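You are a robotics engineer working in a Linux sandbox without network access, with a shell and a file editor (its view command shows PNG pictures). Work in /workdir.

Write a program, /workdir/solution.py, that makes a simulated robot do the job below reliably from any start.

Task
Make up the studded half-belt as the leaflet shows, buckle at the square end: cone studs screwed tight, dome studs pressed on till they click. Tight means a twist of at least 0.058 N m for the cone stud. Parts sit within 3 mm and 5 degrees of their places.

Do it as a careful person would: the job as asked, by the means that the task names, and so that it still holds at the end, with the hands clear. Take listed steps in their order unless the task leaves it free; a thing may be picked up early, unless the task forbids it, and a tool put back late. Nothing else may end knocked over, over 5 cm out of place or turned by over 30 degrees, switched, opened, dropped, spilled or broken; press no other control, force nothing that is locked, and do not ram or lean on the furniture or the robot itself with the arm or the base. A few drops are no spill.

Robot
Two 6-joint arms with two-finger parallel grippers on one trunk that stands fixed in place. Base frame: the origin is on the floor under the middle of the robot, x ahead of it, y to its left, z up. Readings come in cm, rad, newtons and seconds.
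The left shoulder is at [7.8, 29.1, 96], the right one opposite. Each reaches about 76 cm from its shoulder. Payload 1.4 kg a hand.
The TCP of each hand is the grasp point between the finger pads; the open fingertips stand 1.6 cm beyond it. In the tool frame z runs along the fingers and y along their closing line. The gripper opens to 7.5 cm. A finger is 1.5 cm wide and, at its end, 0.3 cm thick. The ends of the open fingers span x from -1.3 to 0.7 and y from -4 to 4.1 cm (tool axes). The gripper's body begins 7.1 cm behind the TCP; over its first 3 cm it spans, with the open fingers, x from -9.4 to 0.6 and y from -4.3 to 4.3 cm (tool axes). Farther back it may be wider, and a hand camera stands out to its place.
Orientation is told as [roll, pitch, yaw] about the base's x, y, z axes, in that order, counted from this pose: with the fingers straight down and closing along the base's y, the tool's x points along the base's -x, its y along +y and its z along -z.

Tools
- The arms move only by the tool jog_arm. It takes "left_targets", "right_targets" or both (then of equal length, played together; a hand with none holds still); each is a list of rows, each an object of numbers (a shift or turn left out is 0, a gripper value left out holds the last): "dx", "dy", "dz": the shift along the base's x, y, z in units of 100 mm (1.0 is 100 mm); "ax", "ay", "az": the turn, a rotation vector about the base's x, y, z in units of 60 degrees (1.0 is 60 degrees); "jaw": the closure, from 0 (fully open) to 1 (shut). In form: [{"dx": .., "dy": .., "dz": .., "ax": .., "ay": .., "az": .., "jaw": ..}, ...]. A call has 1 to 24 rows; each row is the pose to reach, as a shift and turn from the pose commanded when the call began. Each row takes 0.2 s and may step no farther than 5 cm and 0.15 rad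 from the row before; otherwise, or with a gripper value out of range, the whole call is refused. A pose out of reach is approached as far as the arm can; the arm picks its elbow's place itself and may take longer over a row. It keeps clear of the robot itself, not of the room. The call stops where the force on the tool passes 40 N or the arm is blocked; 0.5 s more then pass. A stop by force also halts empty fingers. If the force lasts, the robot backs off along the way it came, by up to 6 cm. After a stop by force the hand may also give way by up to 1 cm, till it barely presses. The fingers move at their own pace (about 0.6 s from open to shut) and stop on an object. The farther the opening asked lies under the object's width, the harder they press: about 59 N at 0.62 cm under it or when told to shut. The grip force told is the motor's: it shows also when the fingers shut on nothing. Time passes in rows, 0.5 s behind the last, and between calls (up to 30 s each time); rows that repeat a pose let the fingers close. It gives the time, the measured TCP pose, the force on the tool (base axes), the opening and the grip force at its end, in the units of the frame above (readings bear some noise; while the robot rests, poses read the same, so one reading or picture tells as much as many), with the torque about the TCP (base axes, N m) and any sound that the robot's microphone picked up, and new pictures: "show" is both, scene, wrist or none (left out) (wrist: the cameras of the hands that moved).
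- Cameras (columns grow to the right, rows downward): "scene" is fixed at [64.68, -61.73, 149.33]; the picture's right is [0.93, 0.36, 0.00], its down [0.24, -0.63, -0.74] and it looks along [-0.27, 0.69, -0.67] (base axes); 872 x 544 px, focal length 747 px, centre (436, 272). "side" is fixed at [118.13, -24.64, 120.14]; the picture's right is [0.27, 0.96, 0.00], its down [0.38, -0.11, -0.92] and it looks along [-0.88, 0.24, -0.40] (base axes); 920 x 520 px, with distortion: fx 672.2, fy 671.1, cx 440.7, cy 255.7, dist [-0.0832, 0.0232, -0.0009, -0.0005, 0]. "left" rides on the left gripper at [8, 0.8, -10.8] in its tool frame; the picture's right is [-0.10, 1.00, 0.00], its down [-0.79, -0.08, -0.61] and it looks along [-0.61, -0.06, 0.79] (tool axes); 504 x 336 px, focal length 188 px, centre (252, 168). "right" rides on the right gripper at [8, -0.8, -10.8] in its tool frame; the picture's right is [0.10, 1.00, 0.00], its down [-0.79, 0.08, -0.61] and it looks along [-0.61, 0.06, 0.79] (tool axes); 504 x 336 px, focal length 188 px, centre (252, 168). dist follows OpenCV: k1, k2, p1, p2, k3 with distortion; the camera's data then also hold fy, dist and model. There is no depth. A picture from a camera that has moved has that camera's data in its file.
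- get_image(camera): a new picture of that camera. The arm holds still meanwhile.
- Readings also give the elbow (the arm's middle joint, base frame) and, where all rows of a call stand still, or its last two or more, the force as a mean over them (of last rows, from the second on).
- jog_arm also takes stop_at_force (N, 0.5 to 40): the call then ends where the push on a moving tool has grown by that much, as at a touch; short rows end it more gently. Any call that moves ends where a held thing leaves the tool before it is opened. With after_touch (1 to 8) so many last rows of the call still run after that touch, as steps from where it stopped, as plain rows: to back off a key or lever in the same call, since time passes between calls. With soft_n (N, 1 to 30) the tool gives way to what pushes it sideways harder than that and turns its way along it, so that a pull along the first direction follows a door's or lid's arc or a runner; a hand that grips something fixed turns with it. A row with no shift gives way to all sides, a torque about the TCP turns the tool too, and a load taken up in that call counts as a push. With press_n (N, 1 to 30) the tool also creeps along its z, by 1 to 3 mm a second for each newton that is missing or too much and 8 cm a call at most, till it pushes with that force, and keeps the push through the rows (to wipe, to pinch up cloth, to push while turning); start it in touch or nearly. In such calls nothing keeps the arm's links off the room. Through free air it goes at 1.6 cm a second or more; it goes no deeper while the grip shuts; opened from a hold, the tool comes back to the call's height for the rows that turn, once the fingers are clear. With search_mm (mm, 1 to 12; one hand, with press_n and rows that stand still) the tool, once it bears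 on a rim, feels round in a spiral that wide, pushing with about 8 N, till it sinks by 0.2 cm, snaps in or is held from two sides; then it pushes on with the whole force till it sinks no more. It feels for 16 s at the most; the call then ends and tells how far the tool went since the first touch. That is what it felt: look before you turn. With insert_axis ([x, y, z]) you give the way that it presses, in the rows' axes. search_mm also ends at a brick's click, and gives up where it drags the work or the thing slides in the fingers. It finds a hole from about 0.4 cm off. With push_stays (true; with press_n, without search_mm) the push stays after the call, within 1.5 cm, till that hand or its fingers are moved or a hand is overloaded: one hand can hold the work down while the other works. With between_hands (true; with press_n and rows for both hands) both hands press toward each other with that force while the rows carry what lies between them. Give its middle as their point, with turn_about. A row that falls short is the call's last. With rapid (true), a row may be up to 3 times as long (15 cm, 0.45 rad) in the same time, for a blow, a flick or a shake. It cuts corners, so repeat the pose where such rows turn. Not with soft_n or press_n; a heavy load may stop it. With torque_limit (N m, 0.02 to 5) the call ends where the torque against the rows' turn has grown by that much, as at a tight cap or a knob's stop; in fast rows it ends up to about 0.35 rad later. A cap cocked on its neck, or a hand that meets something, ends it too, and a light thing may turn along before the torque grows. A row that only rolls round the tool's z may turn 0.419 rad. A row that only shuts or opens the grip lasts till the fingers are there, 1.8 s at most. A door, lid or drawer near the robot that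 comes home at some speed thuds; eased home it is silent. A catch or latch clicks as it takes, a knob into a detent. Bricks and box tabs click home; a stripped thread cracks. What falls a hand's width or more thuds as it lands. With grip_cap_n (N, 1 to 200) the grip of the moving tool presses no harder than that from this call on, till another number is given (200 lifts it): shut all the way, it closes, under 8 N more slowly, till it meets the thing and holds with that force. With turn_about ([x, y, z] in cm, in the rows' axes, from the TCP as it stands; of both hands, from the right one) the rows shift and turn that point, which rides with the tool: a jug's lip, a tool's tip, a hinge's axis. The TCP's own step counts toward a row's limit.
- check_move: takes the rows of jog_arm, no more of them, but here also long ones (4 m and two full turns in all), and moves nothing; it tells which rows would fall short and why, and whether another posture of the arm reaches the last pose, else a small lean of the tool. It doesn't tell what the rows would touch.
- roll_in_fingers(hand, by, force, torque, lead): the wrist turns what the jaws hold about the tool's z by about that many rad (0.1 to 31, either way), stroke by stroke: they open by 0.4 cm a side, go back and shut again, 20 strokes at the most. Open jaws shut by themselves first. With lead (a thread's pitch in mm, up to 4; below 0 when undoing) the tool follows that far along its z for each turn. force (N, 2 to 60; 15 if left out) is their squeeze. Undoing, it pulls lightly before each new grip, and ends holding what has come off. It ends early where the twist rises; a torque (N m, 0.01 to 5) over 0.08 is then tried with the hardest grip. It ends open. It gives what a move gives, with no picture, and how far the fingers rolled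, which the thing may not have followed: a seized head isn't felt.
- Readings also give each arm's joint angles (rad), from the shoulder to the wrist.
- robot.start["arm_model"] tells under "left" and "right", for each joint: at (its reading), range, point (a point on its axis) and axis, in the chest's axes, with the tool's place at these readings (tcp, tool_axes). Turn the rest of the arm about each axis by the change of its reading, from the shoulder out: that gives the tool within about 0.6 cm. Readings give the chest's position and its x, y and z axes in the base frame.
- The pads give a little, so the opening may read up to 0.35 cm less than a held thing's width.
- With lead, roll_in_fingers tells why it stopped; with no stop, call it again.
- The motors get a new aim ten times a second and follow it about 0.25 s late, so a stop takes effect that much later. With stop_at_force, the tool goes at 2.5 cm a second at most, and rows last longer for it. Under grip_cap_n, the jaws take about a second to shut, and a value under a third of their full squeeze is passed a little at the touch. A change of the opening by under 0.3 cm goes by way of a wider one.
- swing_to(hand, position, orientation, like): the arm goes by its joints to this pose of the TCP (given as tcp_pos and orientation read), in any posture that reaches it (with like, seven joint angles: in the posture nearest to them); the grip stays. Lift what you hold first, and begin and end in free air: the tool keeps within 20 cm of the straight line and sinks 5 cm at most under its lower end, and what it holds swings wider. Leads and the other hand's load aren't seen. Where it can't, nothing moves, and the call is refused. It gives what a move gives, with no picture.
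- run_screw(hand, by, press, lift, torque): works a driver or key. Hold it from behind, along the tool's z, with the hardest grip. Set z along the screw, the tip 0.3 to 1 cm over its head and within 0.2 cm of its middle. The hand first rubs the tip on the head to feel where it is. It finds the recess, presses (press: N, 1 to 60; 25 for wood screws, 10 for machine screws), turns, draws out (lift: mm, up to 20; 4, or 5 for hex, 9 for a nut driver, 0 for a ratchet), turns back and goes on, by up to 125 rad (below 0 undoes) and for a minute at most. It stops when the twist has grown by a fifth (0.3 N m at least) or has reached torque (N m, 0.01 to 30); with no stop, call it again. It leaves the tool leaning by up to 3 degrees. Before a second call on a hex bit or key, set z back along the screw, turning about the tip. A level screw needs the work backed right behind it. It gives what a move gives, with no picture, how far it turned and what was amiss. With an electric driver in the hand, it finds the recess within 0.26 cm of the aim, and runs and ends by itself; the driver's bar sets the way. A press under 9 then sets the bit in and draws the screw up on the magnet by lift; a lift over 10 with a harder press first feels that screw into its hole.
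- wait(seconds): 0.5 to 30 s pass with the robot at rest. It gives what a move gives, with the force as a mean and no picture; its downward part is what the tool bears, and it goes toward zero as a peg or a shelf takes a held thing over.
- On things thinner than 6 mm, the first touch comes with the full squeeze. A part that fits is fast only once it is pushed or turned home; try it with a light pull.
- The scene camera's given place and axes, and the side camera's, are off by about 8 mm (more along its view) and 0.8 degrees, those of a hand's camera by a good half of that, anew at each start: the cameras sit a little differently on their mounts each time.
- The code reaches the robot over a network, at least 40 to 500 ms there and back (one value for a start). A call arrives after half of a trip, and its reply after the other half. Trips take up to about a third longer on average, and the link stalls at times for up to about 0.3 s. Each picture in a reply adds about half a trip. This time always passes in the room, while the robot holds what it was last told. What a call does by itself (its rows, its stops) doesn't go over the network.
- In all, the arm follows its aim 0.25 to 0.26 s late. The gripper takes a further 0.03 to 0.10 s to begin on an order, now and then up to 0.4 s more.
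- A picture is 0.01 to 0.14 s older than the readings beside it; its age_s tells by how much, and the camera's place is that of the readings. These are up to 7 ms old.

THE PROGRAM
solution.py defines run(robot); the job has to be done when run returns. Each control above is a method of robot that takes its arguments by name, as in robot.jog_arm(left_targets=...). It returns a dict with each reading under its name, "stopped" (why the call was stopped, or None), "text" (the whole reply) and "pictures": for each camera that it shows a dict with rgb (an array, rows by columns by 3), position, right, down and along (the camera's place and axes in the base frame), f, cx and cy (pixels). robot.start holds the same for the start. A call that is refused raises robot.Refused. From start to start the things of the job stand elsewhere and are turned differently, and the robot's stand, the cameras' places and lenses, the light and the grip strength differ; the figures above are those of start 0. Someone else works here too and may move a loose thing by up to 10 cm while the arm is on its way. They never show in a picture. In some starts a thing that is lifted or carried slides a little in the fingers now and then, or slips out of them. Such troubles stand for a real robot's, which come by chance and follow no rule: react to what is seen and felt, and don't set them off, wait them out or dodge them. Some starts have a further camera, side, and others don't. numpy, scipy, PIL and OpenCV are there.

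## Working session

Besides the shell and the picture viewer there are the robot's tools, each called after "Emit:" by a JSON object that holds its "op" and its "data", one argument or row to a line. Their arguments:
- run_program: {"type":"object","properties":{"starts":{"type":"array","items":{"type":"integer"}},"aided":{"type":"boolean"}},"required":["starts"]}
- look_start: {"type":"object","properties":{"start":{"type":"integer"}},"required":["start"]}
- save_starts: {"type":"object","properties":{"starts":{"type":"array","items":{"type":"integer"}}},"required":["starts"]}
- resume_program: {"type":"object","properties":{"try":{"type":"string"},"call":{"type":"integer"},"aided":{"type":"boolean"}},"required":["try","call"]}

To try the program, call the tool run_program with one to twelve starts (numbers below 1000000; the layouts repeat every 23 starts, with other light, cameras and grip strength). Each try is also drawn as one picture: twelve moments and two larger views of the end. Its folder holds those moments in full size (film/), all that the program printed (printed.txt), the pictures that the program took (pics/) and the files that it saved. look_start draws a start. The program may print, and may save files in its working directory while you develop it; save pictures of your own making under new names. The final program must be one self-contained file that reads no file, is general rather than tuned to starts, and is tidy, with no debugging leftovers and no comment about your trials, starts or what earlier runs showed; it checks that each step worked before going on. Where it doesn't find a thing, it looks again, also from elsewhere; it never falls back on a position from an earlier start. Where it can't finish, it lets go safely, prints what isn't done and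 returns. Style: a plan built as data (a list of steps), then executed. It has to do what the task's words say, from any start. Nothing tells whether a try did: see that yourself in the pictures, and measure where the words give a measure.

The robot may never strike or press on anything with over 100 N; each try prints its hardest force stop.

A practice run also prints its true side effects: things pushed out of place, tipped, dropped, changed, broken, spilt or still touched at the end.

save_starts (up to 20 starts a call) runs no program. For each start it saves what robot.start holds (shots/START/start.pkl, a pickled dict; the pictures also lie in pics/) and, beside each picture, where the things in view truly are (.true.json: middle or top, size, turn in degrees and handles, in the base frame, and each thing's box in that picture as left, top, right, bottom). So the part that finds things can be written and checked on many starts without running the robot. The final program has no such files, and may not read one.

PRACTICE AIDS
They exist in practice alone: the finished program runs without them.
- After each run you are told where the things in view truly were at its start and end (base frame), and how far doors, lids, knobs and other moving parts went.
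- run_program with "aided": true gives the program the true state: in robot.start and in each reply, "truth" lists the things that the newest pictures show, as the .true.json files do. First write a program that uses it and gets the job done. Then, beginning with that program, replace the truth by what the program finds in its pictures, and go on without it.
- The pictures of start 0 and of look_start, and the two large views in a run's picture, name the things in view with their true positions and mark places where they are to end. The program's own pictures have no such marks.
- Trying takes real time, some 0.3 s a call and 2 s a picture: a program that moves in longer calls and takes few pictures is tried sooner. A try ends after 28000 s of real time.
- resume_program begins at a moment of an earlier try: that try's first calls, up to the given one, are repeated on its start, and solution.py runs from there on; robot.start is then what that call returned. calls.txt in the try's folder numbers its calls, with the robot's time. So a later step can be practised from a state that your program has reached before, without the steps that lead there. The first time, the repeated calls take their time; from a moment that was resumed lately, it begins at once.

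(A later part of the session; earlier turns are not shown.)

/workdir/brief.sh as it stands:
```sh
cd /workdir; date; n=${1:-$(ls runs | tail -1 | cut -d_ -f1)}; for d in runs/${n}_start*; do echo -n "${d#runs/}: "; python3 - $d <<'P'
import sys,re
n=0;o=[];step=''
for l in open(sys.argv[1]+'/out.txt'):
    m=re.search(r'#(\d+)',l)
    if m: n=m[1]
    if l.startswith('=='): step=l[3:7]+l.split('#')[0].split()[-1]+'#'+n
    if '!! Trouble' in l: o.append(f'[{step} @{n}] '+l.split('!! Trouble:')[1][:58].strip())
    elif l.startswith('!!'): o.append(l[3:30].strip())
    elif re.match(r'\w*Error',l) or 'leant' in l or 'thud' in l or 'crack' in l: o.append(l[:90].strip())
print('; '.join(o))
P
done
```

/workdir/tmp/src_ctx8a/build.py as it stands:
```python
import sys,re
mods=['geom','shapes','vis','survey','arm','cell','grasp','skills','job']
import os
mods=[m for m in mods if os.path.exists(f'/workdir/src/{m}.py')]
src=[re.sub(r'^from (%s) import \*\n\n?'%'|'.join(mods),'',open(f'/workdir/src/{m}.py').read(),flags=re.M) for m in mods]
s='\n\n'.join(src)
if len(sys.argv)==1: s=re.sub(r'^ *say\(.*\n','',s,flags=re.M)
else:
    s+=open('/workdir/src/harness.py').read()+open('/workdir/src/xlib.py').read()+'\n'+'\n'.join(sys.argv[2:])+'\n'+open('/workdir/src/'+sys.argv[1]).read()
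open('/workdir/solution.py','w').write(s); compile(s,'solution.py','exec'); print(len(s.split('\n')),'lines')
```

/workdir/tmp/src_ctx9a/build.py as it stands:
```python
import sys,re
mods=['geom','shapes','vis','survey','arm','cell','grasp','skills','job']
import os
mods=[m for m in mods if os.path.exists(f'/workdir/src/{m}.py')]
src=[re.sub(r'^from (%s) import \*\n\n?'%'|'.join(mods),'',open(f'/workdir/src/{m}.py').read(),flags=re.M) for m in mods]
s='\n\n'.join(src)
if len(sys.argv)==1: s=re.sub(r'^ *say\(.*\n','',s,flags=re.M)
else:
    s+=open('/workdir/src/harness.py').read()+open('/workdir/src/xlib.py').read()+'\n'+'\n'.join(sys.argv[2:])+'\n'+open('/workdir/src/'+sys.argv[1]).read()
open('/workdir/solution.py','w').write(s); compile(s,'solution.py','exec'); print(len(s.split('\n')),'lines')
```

```bash
cd /workdir/src; cat skills.py job.py
```

```text
from grasp import *

# ---------------------------------------------------------------- handling the parts

LIGHT_GRIP, CARRY_GRIP, FULL_GRIP, HOLD_DOWN = 12, 25, 200, 8  # N
TIGHT_TWIST, PROOF_TWIST, WRIST_FRICTION = 0.11, 0.08, 0.1  # N m; the task asks for 0.058 at least
THREAD_PITCH, THREAD_TURNS = 0.08, 5.9


def close_in(bench, arm, thing, grip, shift=0.0):
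    """Brings the open fingers to a grip on a thing, by sight."""
    bench.make_way(arm)
    arm.travel((thing @ grip).shifted(shift + 2.5 * UP), grip.opening, show="wrist")
    bench.expect(arm, thing, 0.3, 2)
    for attempt in range(3):
        arm.settle((thing @ grip).shifted(shift), (0.2, 0.2, 0.1))
        bench.expect(arm, thing, 0.1, 1)
        off = arm.tool.at(FINGERTIP * UP) - (thing @ grip).at(FINGERTIP * UP) - shift
        if norm(off / [0.25, 0.25, 0.13]) < 1 + 0.2 * attempt:
            return
    if norm(off) > 0.35:
        raise Trouble(f"the fingers did not get to the {thing.kind}")


def take_up(bench, thing, carry):
    arm, grip, scoop = carry.arm, carry.grip, isinstance(carry.grip, Scoop)
    thing.move_to(carry.start)
    close_in(bench, arm, thing, grip, -1.5 * thing.R @ grip.inward if scoop else 0.0)
    if scoop:
        arm.slide((thing @ grip).p - arm.tool.p, 0.4)
        arm.slide(0.7 * ((thing @ grip).p - arm.tool.p))
        arm.set_jaws(0, LIGHT_GRIP)
        arm.along(edge_arc(arm, thing, grip, 0, grip.slope - 0.8 / grip.span))
        thing.move_to(thing @ grip.raised(grip.slope))
    arm.set_jaws(0, CARRY_GRIP)
    if abs(arm.opening - grip.width + 0.1) > 0.35:
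        arm.set_jaws(grip.opening)
        raise Trouble(f"the fingers did not close on the {thing.kind}")
    middle = thing.at([grip.point[0], 0, PINCH[thing.kind][1] / 2])
    thing.move_to(thing.shifted(-arm.tool.local(middle)[1] * arm.tool.R[:, 1]))
    arm.hold(thing, carry)
    arm.slide(1.2 * UP, 0.5)


def edge_arc(arm, lying, scoop, first, last):
    """Tool poses that follow a part's near edge while it tilts about its far edge from one angle to another."""
    edge = [(lying @ scoop.raised(angle)).at(-scoop.span / 2 * scoop.inward) for angle in np.linspace(first, last, 7)]
    return [arm.tool.shifted(point - edge[0]) for point in edge[1:]]


def set_down(bench, carry):
    """Lays the held part on a free spot of the bench or on its rest."""
    arm, grip, scoop = carry.arm, carry.grip, isinstance(carry.grip, Scoop)
    landing = carry.end @ grip.raised(grip.slope) if scoop else carry.end
    arm.travel(arm.placing(landing).shifted(2.5 * UP), show="wrist")
    bench.look(arm)
    goal = arm.placing(landing)
    height = min(arm.lowest(goal), arm.lowest(goal, [arm.held]) - carry.end.p[2])
    arm.approach(goal.shifted((0.7 - height) * UP))
    arm.lower(goal.shifted((0.03 - height) * UP))
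    thing = arm.release()
    thing.move_to(carry.end)
    thing.cov = flat(1.0, 6, thing)
    arm.set_jaws(grip.opening)
    if scoop:
        arm.along(edge_arc(arm, thing, grip, grip.slope - 0.8 / grip.span, np.arcsin(REST_TOP / grip.span)))
        arm.slide(-2 * thing.R @ grip.inward, 0.4)
    arm.slide(3 * UP, show="wrist")
    bench.expect(arm, thing)


def line_up(bench, arm, place):
    """Steers the held part to a pose in the backing strap's frame."""
    thing = arm.held
    for attempt in range(10):
        arm.settle(arm.placing(bench.strap @ place), (0.08, 0.08, 0.3))
        bench.expect(arm, bench.strap)
        if norm(misfit(thing, bench.strap @ place) / [0.08, 0.08, 0.35]).max() < 1 + 0.15 * attempt:
            return
    raise Trouble(f"the {thing.kind} could not be lined up")


def thread_on(bench, arm, seat):
    """Lowers the held part over its posts as far as the fingers let it go."""
    thing = arm.held
    top = max(top for x, top in zip(POSTS, POST_TOPS) if abs(x - seat.p[0]) < OUTER_HOLES.get(thing.kind, 0) + 1)
    above = seat.shifted((top + 0.35 - seat.p[2]) * UP)
    lookouts = [(0, 5, 2.2), (0, 0, 2.2)] if thing.kind == "face strap" else [(0, 0, 0.9)]
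    press, asides = (0.42, [0, 0, 0]) if thing.kind in ROUND else (0.55, [0, 0, 0, *circle(0.13, 0, 4)])
    for aside in asides:
        for lookout in lookouts:
            arm.travel(arm.placing(bench.strap @ above.shifted(lookout)), show="wrist")
            bench.expect(arm, bench.strap, 0.1, 0.5)
        line_up(bench, arm, above.shifted(aside))
        goal = arm.placing(bench.strap @ seat.shifted(aside))
        grip, match, arm.clicked = arm.tool.inverse() @ thing, thing.match, False
        ahead = arm.lower(goal.shifted(max(0, seat.p[2] + 0.1 - arm.lowest(goal, arm.fingers)) * UP), press)
        bench.expect(arm, bench.strap, 0.1, 0.5)
        sunk = top - thing.at(holes(thing.kind))[:, 2].max()
        say('    sunk', sunk, 'ahead', ahead, *misfit(thing, bench.strap @ seat), st(arm))
        if thing.kind != "cone stud" and (arm.clicked or sunk > (0.22 if ahead < press else 0.52)):
            return
        if thing.kind == "cone stud" and bench.hooked(arm):
            return arm.lower(goal, 0.3)
        arm.slide((0.6 + ahead) * UP, 0.3)
        if thing.kind in ROUND and (norm(thing.p - arm.tool.at(grip.p)) > 0.15 or thing.match < match - 0.25):
            thing.move_to(arm.tool @ grip)
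            raise Trouble(f"the {thing.kind} has tipped in the fingers")
        if thing.kind in ROUND and ahead >= press:  # it stood on the post, which tells how far from the camera it is
            sight = thing.p - arm.camera.p
            thing.move_to(thing.shifted(0.7 * sunk * sight / sight[2]))
    raise Trouble(f"the {thing.kind} would not go over its posts")


def press_home(arm):
    """Presses the held dome stud down till it clicks."""
    for _ in range(5):
        if arm.clicked:
            return
        arm.press(5)
    if not arm.clicked:
        arm.press(-25)
        arm.slide(2 * UP, 0.5)
        raise Trouble("the dome stud did not click")


def put_on(bench, thing, seat):
    """Fetches a part and puts it on its posts."""
    kind = thing.kind
    for _ in range(3):
        source, target = Site(bench, thing, thing), Site(bench, thing, (bench.strap @ seat).shifted(1.15 * UP))
        carry = plan_carry(bench, source, target, grips(kind))
        limit = carry.cost - 2 if carry else 40
        relay = limit > 4 and plan_relay(bench, thing, source, target, limit)
        if not relay:
            break
        take_up(bench, thing, relay)
        set_down(bench, relay)
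    if relay or not carry:
        raise Trouble(f"no hand can take the {kind} to its place")
    arm, seat = carry.arm, bench.strap.inverse() @ carry.end.shifted(-1.15 * UP)
    take_up(bench, thing, carry)
    thread_on(bench, arm, seat)
    if kind == "dome stud":
        press_home(arm)
    if kind == "cone stud":
        seat = seat.shifted(THREAD_TURNS * THREAD_PITCH * UP)
    arm.ease_off()
    arm.release()
    arm.set_jaws(carry.grip.opening)
    arm.slide(2.5 * UP, show="wrist")
    bench.check_seat(arm, thing, seat)


def is_on(bench, thing, seat):
    """Whether a close look shows that a part has got onto its posts already."""
    bench.examine(thing, seat)
    thread = (THREAD_TURNS * THREAD_PITCH) * (thing.kind == "cone stud")
    if not bench.sits(thing, seat, thread) or thing.kind == "dome stud" and not any(arm.clicked for arm in bench.arms):
        return False
    bench.fix(thing, seat.shifted(np.clip(thing.p[2] - seat.p[2] - 0.15, 0, thread) * UP))
    return True


class Strokes:
    """Turns a cone stud that stands on its post, stroke by stroke. The stud's height keeps count of the turns."""

    def __init__(self, bench, thing, seat):
        self.bench, self.thing, self.seat = bench, thing, seat
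        plan = plan_strokes(bench, thing, bench.strap.at(seat.p) + 0.15 * UP)
        if not plan:
            raise Trouble("no hand can turn the cone stud")
        self.arm, self.grip, self.first, self.last = plan
        say('   strokes', self.arm.name, (self.first - self.last) / DEG, 'pitch', 180 - self.grip.tilt / DEG)
        thing.move_to(Pose(thing.p, rot((self.first + self.last) / 2 * UP)))
        close_in(bench, self.arm, thing, self.grip, (seat.p[2] + 0.3 - thing.p[2]) * UP)
        self.lags = np.tile(self.arm.command - self.arm.joints, (2, 1))

    @property
    def bearing(self):
        middle = (self.first + self.last) / 2
        return middle + (Pose(R=rot(-middle * UP)) @ self.arm.tool @ self.grip.inverse()).yaw

    @property
    def turns_left(self):
        return (self.thing.p[2] - self.seat.p[2]) / THREAD_PITCH

    @property
    def astray(self):
        return norm(self.arm.tool.p - self.arc(self.bearing)[0].p) > 0.4

    def arc(self, end, step=15 * DEG, lift=0.3):
        angles = np.linspace(self.bearing, end, int(abs(end - self.bearing) / step) + 2)[1:]
        return [Pose(self.bench.strap.at(self.seat.p) + lift * UP, rot(angle * UP)) @ self.grip for angle in angles]

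    def swing_back(self, end, look):
        self.arm.sweep(self.arc(end), self.lags[0], self.grip.opening, rapid=True, grip_cap_n=FULL_GRIP,
                       show="wrist" if look else "none")
        if look or self.astray:
            self.bench.expect(self.arm, self.thing, 0.3, 2)
        if self.astray:
            self.arm.settle(self.arc(end)[-1], 0.2)

    def count(self, angle):
        self.thing.move_to(self.thing.shifted(-min(angle / (2 * np.pi), self.turns_left) * THREAD_PITCH * UP))

    def run_down(self):
        """Spins the stud down with light, quick strokes, till it is about to seat."""
        for stroke in range(80):
            if self.turns_left < 0.4 + (self.first - self.last) / (2 * np.pi):
                return
            self.swing_back(self.first, look=stroke % 4 == 0)
            say('    back', self.arm.tool.p - self.arc(self.bearing)[0].p, end='')
            lift = (self.arm.tool @ self.grip.inverse()).p[2] - self.seat.p[2]
            self.arm.sweep(self.arc(self.last, lift=lift), self.lags[1], self.grip.width - 0.35, HOLD_DOWN / 2, rapid=True)
            if abs(self.arm.opening - self.grip.width) < 0.25:
                self.count(self.first - self.bearing)
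            say(' fwd', self.arm.tool.p - self.arc(self.bearing)[0].p, self.turns_left, self.arm.opening, self.arm.push, self.bench.strap.p[:2], self.bench.strap.yaw / DEG)
        raise Trouble("the fingers do not get hold of the cone stud")

    def twist(self, end, limit):
        """Turns while pressing down, so that the belt cannot turn along; tells whether the stud resists beyond a limit."""
        self.arm.press(HOLD_DOWN)
        stopped = self.arm.pressing(self.arc(end, 4 * DEG), HOLD_DOWN, torque_limit=limit)
        say('    twist', limit, stopped, (self.bearing - end) / DEG, self.arm.twist, st(self.arm))
        if stopped:
            return True
        twist = self.arm.twist
        self.arm.press(-HOLD_DOWN)
        return twist > limit + WRIST_FRICTION

    def tighten(self):
        """Turns on with the full grip till the stud resists, and makes sure that it resists a second time."""
        middle, half = (self.first + self.last) / 2, min((self.first - self.last) / 2, 45 * DEG)
        for _ in range(int((self.turns_left + 2.5) * np.pi / half)):
            self.swing_back(middle + half, look=True)
            self.arm.settle(self.arc(middle + half, lift=0.15)[-1], (0.2, 0.2, 0.12))
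            self.arm.set_jaws(0, FULL_GRIP)
            if abs(self.arm.opening - self.grip.width) > 0.3:
                continue
            if self.twist(middle - half, TIGHT_TWIST) and self.twist(self.bearing - 24 * DEG, PROOF_TWIST):
                return
            self.count(2 * half)
        raise Trouble("the cone stud does not get tight")


def screw_tight(bench, thing, seat):
    strokes = Strokes(bench, thing, seat)
    strokes.run_down()
    strokes.tighten()
    strokes.arm.set_jaws(strokes.grip.opening)
    strokes.arm.slide(3 * UP, show="wrist")
    bench.check_seat(strokes.arm, thing, seat)
from skills import *

# ---------------------------------------------------------------- the job

Step = namedtuple("Step", "part x z yaw screwed", defaults=(0.0, False))
ATTEMPTS = 7


def leaflet():
    """The steps in their order. x runs along the backing strap from its square end to its round end."""
    return [Step("buckle tab", -9.1, BACKING_TOP),
            Step("filler strip", 0.0, BACKING_TOP),
            Step("ring tab", 9.1, BACKING_TOP, np.pi),
            Step("face strap", 0.0, FILLER_TOP),
            *(Step("rosette washer", x, FACE_TOP) for x in (-11.2, 11.2)),
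            *(Step("cone stud", x, WASHER_TOP if abs(x) > 10 else FACE_TOP, screwed=True) for x in (11.2, 7.0, -7.0, -11.2)),
            *(Step("dome stud", x, FACE_TOP) for x in (3.4, 0.0, -3.4))]


def carry_out(bench, step, again):
    seat = Pose([step.x, 0, step.z], rot(step.yaw * UP))
    thing = bench.choose(step.part, seat)
    if not (again and is_on(bench, thing, seat)):
        put_on(bench, thing, seat)
    if step.screwed:
        screw_tight(bench, thing, seat)
    for arm in bench.arms:
        arm.clicked, arm.awkward = False, []


def prepare(bench, again):
    if not again:
        bench.survey()
    for arm in bench.arms[::-1]:
        bench.make_way(arm)
        bench.calibrate(arm)


def empty_hands(bench):
    """Puts back whatever is still held, unless it is on a post, and lifts the open hands clear."""
    for arm in bench.arms:
        if arm.held and bench.strap.distance(arm.held.at(holes(arm.held.kind))).min() > 0.03:
            with contextlib.suppress(Trouble):
                set_down(bench, arm.carry if isinstance(arm.carry.grip, Scoop) else arm.carry._replace(end=arm.carry.start))
        if arm.held:
            arm.lower(arm.tool.shifted(-arm.lowest(arm.tool) * UP))
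            arm.release()
        if arm.lowest(arm.tool) < 4:
            arm.ease_off()
            arm.set_jaws(min(arm.opening + 1.2, FULL_OPENING))
            arm.slide(4 * UP)


def persist(bench, action, kinds=()):
    """Tries an action till it works; in between, frees the hands and looks where everything is."""
    for attempt in range(ATTEMPTS):
        try:
            if attempt:
                empty_hands(bench)
                bench.survey(kinds)
            return action(attempt > 0)
        except (Trouble, bench.robot.Refused) as trouble:
            print("Trouble:", trouble)
            bench.forget(getattr(trouble, "lost", None))
            for arm in bench.arms:
                arm.awkward.append(arm.joints)
    raise Trouble("giving up")


def run(robot):
    bench, plan = Bench(robot), leaflet()
    try:
        persist(bench, functools.partial(prepare, bench))
        while plan:
            persist(bench, functools.partial(carry_out, bench, plan[0]), [plan[0].part])
            plan.pop(0)
    except Trouble:
        with contextlib.suppress(Trouble, robot.Refused):
            empty_hands(bench)
    with contextlib.suppress(Trouble, robot.Refused):
        bench.make_way()
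    print("Not done: " + ", ".join(step.part for step in plan) if plan else "The half-belt is made up.")
```

```bash
cd /workdir/src; python build.py xw.py; cat harness.py xlib.py xw.py; cat ../lg.sh
```

```text
1923 lines

# ================= dev harness
import pickle, os, sys, time, traceback
np.set_printoptions(precision=2, suppress=True, linewidth=220)
_out = None
def say(*a, **k):
    global _out
    if _out is None: _out = open('out.txt', 'w')
    __import__("builtins").print(*[round(float(x), 2) if isinstance(x, (float, np.floating)) else x for x in a], file=_out, flush=True, **k)
def extra(r):
    return ' | '.join(l for l in r['text'].split('\n') if not l.startswith(('left_', 'right_', 'chest', 't:', 'left joints', 'right joints', 'pictures')))
class Spy:
    def __init__(s, robot, n=0):
        s._r, s.start, s.Refused, s.n, s.log, s.truth = robot, robot.start, robot.Refused, n, [], robot.start.get('truth')
    def __getattr__(s, name):
        def f(**kw):
            s.n += 1
            r = getattr(s._r, name)(**kw)
            if r.get('truth') and r.get('pictures'): s.truth = r['truth']
            s.log.append((s.n, name, kw, {k: v for k, v in r.items() if k != 'pictures'}))
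            e = re.sub(r'stops so far: [^|]*(\| )?', '', extra(r))
            if e and name != 'get_image': say('   #%d' % s.n, e[:110])
            return r
        return f
def draw(view, sc=2):
    im = cv2.resize(np.ascontiguousarray(view.rgb[..., ::-1].astype(np.uint8)), None, fx=sc, fy=sc, interpolation=cv2.INTER_CUBIC)
    e = Edges(view, view.things).search(1.5)
    for uv, w, m in zip(e.uv, e.weight, e.miss()):
        cv2.circle(im, tuple(int(round(k)) for k in (uv + .5) * sc - .5), 0, (255, 0, 0) if w < 0.3 else (0, 255, 0) if abs(m) < 0.5 else (0, 0, 255), -1)
    return im[:460] if view.size[0] < 600 else im
OFF = {'buckle tab': -1.8, 'ring tab': -1.25, 'backing strap': -0.5}
def true_frame(spy):
    if not hasattr(Spy, 'W'):
        L = pickle.load(open('/workdir/tmp/layouts.pkl', 'rb'))
        f = [t for t in spy.truth if t['name'] == 'filler strip'][0]['centre']
        i = min(L, key=lambda i: min(norm(p[:2] - f[:2]) for k, p, R in L[i]['things'] if k == 'filler strip'))
        k, p, R = L[i]['things'][0]
        Spy.W = Pose(p, rot(round(bearing(R[:, 0]) / (45 * DEG)) * 45 * DEG * UP)).inverse()
    return Spy.W
def truth(b, t):
    if not b.robot.truth: return ''
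    W = true_frame(b.robot); own = Thing(t.kind).corners
    c = t.at([OFF.get(t.kind, 0), 0, (own[:, 2].max() + own[:, 2].min()) / 2])
    m = [x for x in b.robot.truth if x['name'] == t.kind]
    if not m: return ''
    x = min(m, key=lambda x: norm(W.at(x['centre']) - c))
    return f"[true-est {W.at(x['centre']) - c} foot {x['foot_top_z'][0] - 74:.1f} tilt {x.get('tilt')} yaw {x.get('yaw')}]"
_look = Bench.look
LOOKS = []
def look(b, arm, *a, **k):
    before = arm.tool.shifted(); g0 = arm.held and arm.tool.inverse() @ arm.held; t = time.time()
    view = _look(b, arm, *a, **k)
    s = ''; LOOKS.append((b.robot.n, arm.name, arm.joints, None, before.p, before.R, arm.tool.p, arm.tool.R, arm.errors, arm.base.p, arm.base.R))
    if arm.held:
        g = arm.tool.inverse() @ arm.held
        s = f'held {g.p - g0.p} {rotvec(g.R @ g0.R.T) / DEG} m={arm.held.match or 0:.2f} {truth(b, arm.held)}'
    low = [f'{t.kind}:{t.match:.1f}' for t in b.things if t.shown > 15 and t.match < 0.3]
    say(f'  look#{b.robot.n}', arm.name[0], arm.tool.p - before.p, round(norm(rotvec(arm.tool.R @ before.R.T)) / DEG, 1), f'M{matching(b.standing()):.2f}', s, *low)
    os.makedirs('v', exist_ok=True); cv2.imwrite(f'v/{b.robot.n:03d}{arm.name[0]}.jpg', draw(view), [1, 95, cv2.IMWRITE_JPEG_SAMPLING_FACTOR, cv2.IMWRITE_JPEG_SAMPLING_FACTOR_444])
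    return view
Bench.look = look
class _P(pickle.Pickler):
    def persistent_id(s, o):
        if isinstance(o, View) and o.size[0] > 600: return ('view', dict(f=o.f, cx=o.centre[0] + .5, cy=o.centre[1] + .5, rgb=o.rgb.astype(np.uint8)), o.p, o.R)
        if isinstance(o, Spy): return ('robot',)
        if isinstance(o, Shape): return ('shape', [k for k, v in SHAPES.items() if v is o][0])
        if isinstance(o, type) and globals().get(o.__name__) is o and o.__module__ == Pose.__module__: return ('class', o.__name__)
def checkpoint(b, tag=''):
    os.makedirs('ck', exist_ok=True)
    with open(f'ck/{b.robot.n}.pkl', 'wb') as f: _P(f).dump((b, getattr(Spy, 'W', None)))
def restore(path, spy):
    class U(pickle.Unpickler):
        def persistent_load(s, k): return spy if k[0] == 'robot' else View(k[1], Pose(*k[2:])) if k[0] == 'view' else SHAPES[k[1]] if k[0] == 'shape' else globals()[k[1]]
    b, W = U(open(path, 'rb')).load()
    if W is not None: Spy.W = W
    Thing.covered = False
    for a in b.arms: vars(a).setdefault("reserve", 0.36); vars(a).setdefault("awkward", [])
    return b
def st(arm):
    r = arm.reply; n = arm.name
    return f"#{arm.robot.n} F{np.array(r[n+'_wrist_force'])} T{np.array(r[n+'_torque'])} w{r[n+'_grip_width']} g{r[n+'_grasp_force']}"
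def rawtruth(b, t):
    W = true_frame(b.robot)
    m = [x for x in b.robot.truth if x['name'] == t.kind]
    return min(m, key=lambda x: norm(W.at(x['centre']) - t.p))

T0 = time.time()
def print(*a): say('!!', *a)
_take_up = take_up
def take_up(b, thing, c):
    y, r, p = Rotation.from_matrix(c.grip.R @ DOWN).as_euler('ZXY') / DEG
    say(f'  take {type(c.grip).__name__} {c.arm.name} cost {c.cost:.1f} pitch {-p:.0f} roll {r:.0f} at {c.grip.point} from {thing.p} to {c.end.p} spare {c.arm.solve(c.start @ c.grip)[1]:.1f} {c.arm.solve(c.end @ c.grip)[1]:.1f}')
    _take_up(b, thing, c); say('   got', st(c.arm))
_carry_out = carry_out
def carry_out(b, step, again):
    say(f'== {step.part} {step.x} #{b.robot.n} t={b.robot.log[-1][3].get("t") if b.robot.log else 0} real={time.time() - T0:.0f}'); checkpoint(b)
    _carry_out(b, step, again)
_run = run
_Bench = Bench
def whole(robot, ck=None, steps=None):
    global leaflet, prepare
    spy = Spy(robot, ck[1] if ck else 0)
    if spy.truth and not ck: true_frame(spy)
    if steps is not None:
        plan = [leaflet()[i] for i in steps]; leaflet = lambda: plan
    if ck:
        b = restore(f'/workdir/runs/{ck[0]}/ck/{ck[1]}.pkl', spy)
        Bench.__init__ = lambda s, r: vars(s).update(vars(b)); prepare = lambda b, a: None
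    try: _run(spy)
    except Exception: say(traceback.format_exc())
    say(f'end real={time.time() - T0:.0f}')
    pickle.dump((spy.log, LOOKS), open('log.pkl', 'wb'))
def run(robot):
    whole(robot, globals().get('CK'), globals().get('STEPS'))
# lg.sh run from to [width]
cd /workdir; python3 - "$@" <<'P'
import sys,re
a,b=int(sys.argv[2]),int(sys.argv[3]); w=int(sys.argv[4]) if len(sys.argv)>4 else 140; n=0
for l in open(f'runs/{sys.argv[1]}/out.txt'):
    m=re.search(r'#(\d+)',l)
    if m: n=int(m[1])
    if a<=n<=b:
        l=re.sub(r' T\[[^]]*\]','',l); l=re.sub(r'(held \[[^]]*\]) \[[^]]*\]',r'\1',l); l=re.sub(r'\[ +','[',l); l=re.sub(r' +\]',']',l); l=re.sub(r' +',' ',l); l=re.sub(r'(?<![\d])0\.(?=\d)','.',l); l=re.sub(r'-?0\.(?=[ \]])','0',l); l=l.replace('true-est ','').replace('look#','#')
        print(l.strip()[:w])
P
```

Emit:
{"op": "run_program", "data": {
  "starts": [231,253],
  "aided": true
}}

```text
start 231: the program ran to its end; ended at 1627 s after 580 calls; force stops 0; side effects: none; picture: runs/052_start231/film.png
truly, at the start (base frame, cm): buckle tab middle [37.5, -5.1, 75.5], turned -38.0 degrees; ring tab middle [61.8, -25.7, 75.5], turned 142.0 degrees; filler strip middle [72.0, -3.5, 75.5], turned -46.0 degrees; face strap middle [56.8, 10.6, 75.4], turned -50.0 degrees; rosette washer middle [48.7, -9.4, 75.3], turned -41.0 degrees; rosette washer middle [52.9, -13.1, 75.3], turned -41.0 degrees; cone stud middle [38.3, -14.6, 75.0], turned -115.0 degrees; cone stud middle [50.9, -19.7, 75.0], turned -10.0 degrees; cone stud middle [41.2, -16.3, 75.0], turned -32.0 degrees; cone stud middle [49.8, -24.5, 75.0], turned -126.0 degrees; dome stud middle [43.1, -0.7, 74.6], turned 170.0 degrees; dome stud middle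 [46.8, -16.5, 74.6], turned -19.0 degrees; dome stud middle [55.9, -18.7, 74.6], turned 132.0 degrees; strap rest middle [37.6, -5.2, 74.6], turned -38.0 degrees; brown box lid flap middle [25.3, 23.5, 74.1], turned to 0.0 degrees (shut 90.0, open 0.0); brown box right lid wing middle [12.3, 21.9, 74.1], turned to 0.0 degrees (shut 90.0, open 0.0)
truly, at the end (base frame, cm): buckle tab middle [49.6, 2.4, 75.1], turned -41.0 degrees; ring tab middle [65.8, -11.8, 75.1], turned 138.0 degrees; filler strip middle [58.0, -4.9, 75.1], turned -41.0 degrees; face strap middle [57.9, -4.9, 75.6], turned -42.0 degrees; rosette washer middle [49.5, 2.5, 75.9], turned 17.0 degrees; rosette washer middle [66.4, -12.3, 75.9], turned 172.0 degrees; cone stud middle [49.5, 2.5, 77.1], turned -130.0 degrees; cone stud middle [66.3, -12.3, 77.1], turned -16.0 degrees; cone stud middle [52.7, -0.3, 76.8], turned -44.0 degrees; cone stud middle [63.2, -9.6, 76.8], turned -137.0 degrees; dome stud middle [57.9, -4.9, 76.4], turned 159.0 degrees; dome stud middle [55.4, -2.7, 76.4], turned 0.0 degrees; dome stud middle [60.5, -7.2, 76.4], turned 135.0 degrees; brown box left lid wing middle [26.9, 36.5, 74.1], turned to 0.0 degrees (shut 90.0, open 0.0); brown box left back ear middle [21.1, 43.6, 74.1], turned to 0.0 degrees (shut 90.0, open 0.0); brown box lid middle [19.4, 29.4, 74.1], turned to 0.0 degrees (shut 90.0, open 0.0)
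truly, parts that move: brown box lid flap turns from 90 (shut) to 0 (open) degrees: 0 at the start, 0 to 0 on the way, 0 at the end; brown box right lid wing turns from 90 (shut) to 0 (open) degrees: 0 at the start, 0 to 0 on the way, 0 at the end; brown box left lid wing turns from 90 (shut) to 0 (open) degrees: 0 at the start, 0 to 0 on the way, 0 at the end; brown box left back ear turns from 90 (shut) to 0 (open) degrees: 0 at the start, 0 to 0 on the way, 0 at the end; brown box lid turns from 90 (shut) to 0 (open) degrees: 0 at the start, 0 to 0 on the way, 0 at the end

start 253: the program ran to its end; ended at 1171 s after 503 calls; force stops 0; side effects: none; picture: runs/052_start253/film.png
truly, at the start (base frame, cm): buckle tab middle [27.2, 14.7, 75.5], turned -55.0 degrees; ring tab middle [54.1, -11.9, 75.5], turned 133.0 degrees; filler strip middle [65.1, 10.1, 75.5], turned -54.0 degrees; face strap middle [48.0, 25.4, 75.4], turned -46.0 degrees; rosette washer middle [41.2, 5.9, 75.3], turned -41.0 degrees; rosette washer middle [45.5, 2.2, 75.3], turned -41.0 degrees; cone stud middle [34.4, 2.9, 75.0], turned 23.0 degrees; cone stud middle [30.2, 2.1, 75.0], turned -144.0 degrees; cone stud middle [47.4, -5.6, 75.0], turned -79.0 degrees; cone stud middle [39.3, -6.1, 75.0], turned 105.0 degrees; dome stud middle [34.6, 8.1, 74.6], turned 74.0 degrees; dome stud middle [36.3, -2.3, 74.6], turned 8.0 degrees; dome stud middle [40.7, -1.0, 74.6], turned -172.0 degrees; strap rest middle [27.3, 14.5, 74.6], turned -55.0 degrees; strap rest middle [48.0, 25.4, 74.6], turned -46.0 degrees; washer rest middle [43.3, 4.1, 74.6], turned -41.0 degrees
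truly, at the end (base frame, cm): buckle tab middle [42.6, 18.0, 75.1], turned -45.0 degrees; ring tab middle [57.7, 2.8, 75.1], turned 135.0 degrees; filler strip middle [50.3, 10.1, 75.1], turned -45.0 degrees; face strap middle [50.2, 10.2, 75.6], turned -45.0 degrees; rosette washer middle [42.4, 18.1, 75.9], turned 70.0 degrees; rosette washer middle [58.3, 2.3, 75.9], turned 43.0 degrees; cone stud middle [45.4, 15.1, 76.8], turned 35.0 degrees; cone stud middle [42.4, 18.1, 77.1], turned -134.0 degrees; cone stud middle [58.2, 2.2, 77.1], turned -71.0 degrees; cone stud middle [55.3, 5.2, 76.8], turned 107.0 degrees; dome stud middle [50.3, 10.2, 76.4], turned 88.0 degrees; dome stud middle [47.9, 12.6, 76.4], turned 23.0 degrees; dome stud middle [52.7, 7.7, 76.4], turned -157.0 degrees; brown box lid flap middle [18.3, 37.6, 74.1], turned to 0.0 degrees (shut 90.0, open 0.0); brown box left lid wing middle [19.8, 50.6, 74.1], turned to 0.0 degrees (shut 90.0, open 0.0); brown box lid middle [12.3, 43.5, 74.1], turned to 0.0 degrees (shut 90.0, open 0.0)
truly, parts that move: brown box lid flap turns from 90 (shut) to 0 (open) degrees: 0 at the start, 0 to 0 on the way, 0 at the end; brown box left lid wing turns from 90 (shut) to 0 (open) degrees: 0 at the start, 0 to 0 on the way, 0 at the end; brown box lid turns from 90 (shut) to 0 (open) degrees: 0 at the start, 0 to 0 on the way, 0 at the end
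```

```bash
cd /workdir; sh brief.sh; grep -E "^==|^end" runs/052_start231/out.txt
```

```text
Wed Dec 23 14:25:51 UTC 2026
052_start231: The half-belt is made up.
052_start253: The half-belt is made up.
== buckle tab -9.1 #11 t=47.8 real=37
== filler strip 0.0 #32 t=85.8 real=73
== ring tab 9.1 #73 t=194.2 real=163
== face strap 0.0 #93 t=240.6 real=204
== rosette washer -11.2 #121 t=297.9 real=250
== rosette washer 11.2 #140 t=341.9 real=283
== cone stud 11.2 #157 t=375.6 real=313
== cone stud 7.0 #269 t=707.8 real=946
== cone stud -7.0 #361 t=998.1 real=1337
== cone stud -11.2 #442 t=1280.8 real=1738
== dome stud 3.4 #527 t=1512.2 real=1998
== dome stud 0.0 #546 t=1552.4 real=2035
== dome stud -3.4 #562 t=1585.8 real=2064
end real=2100
```

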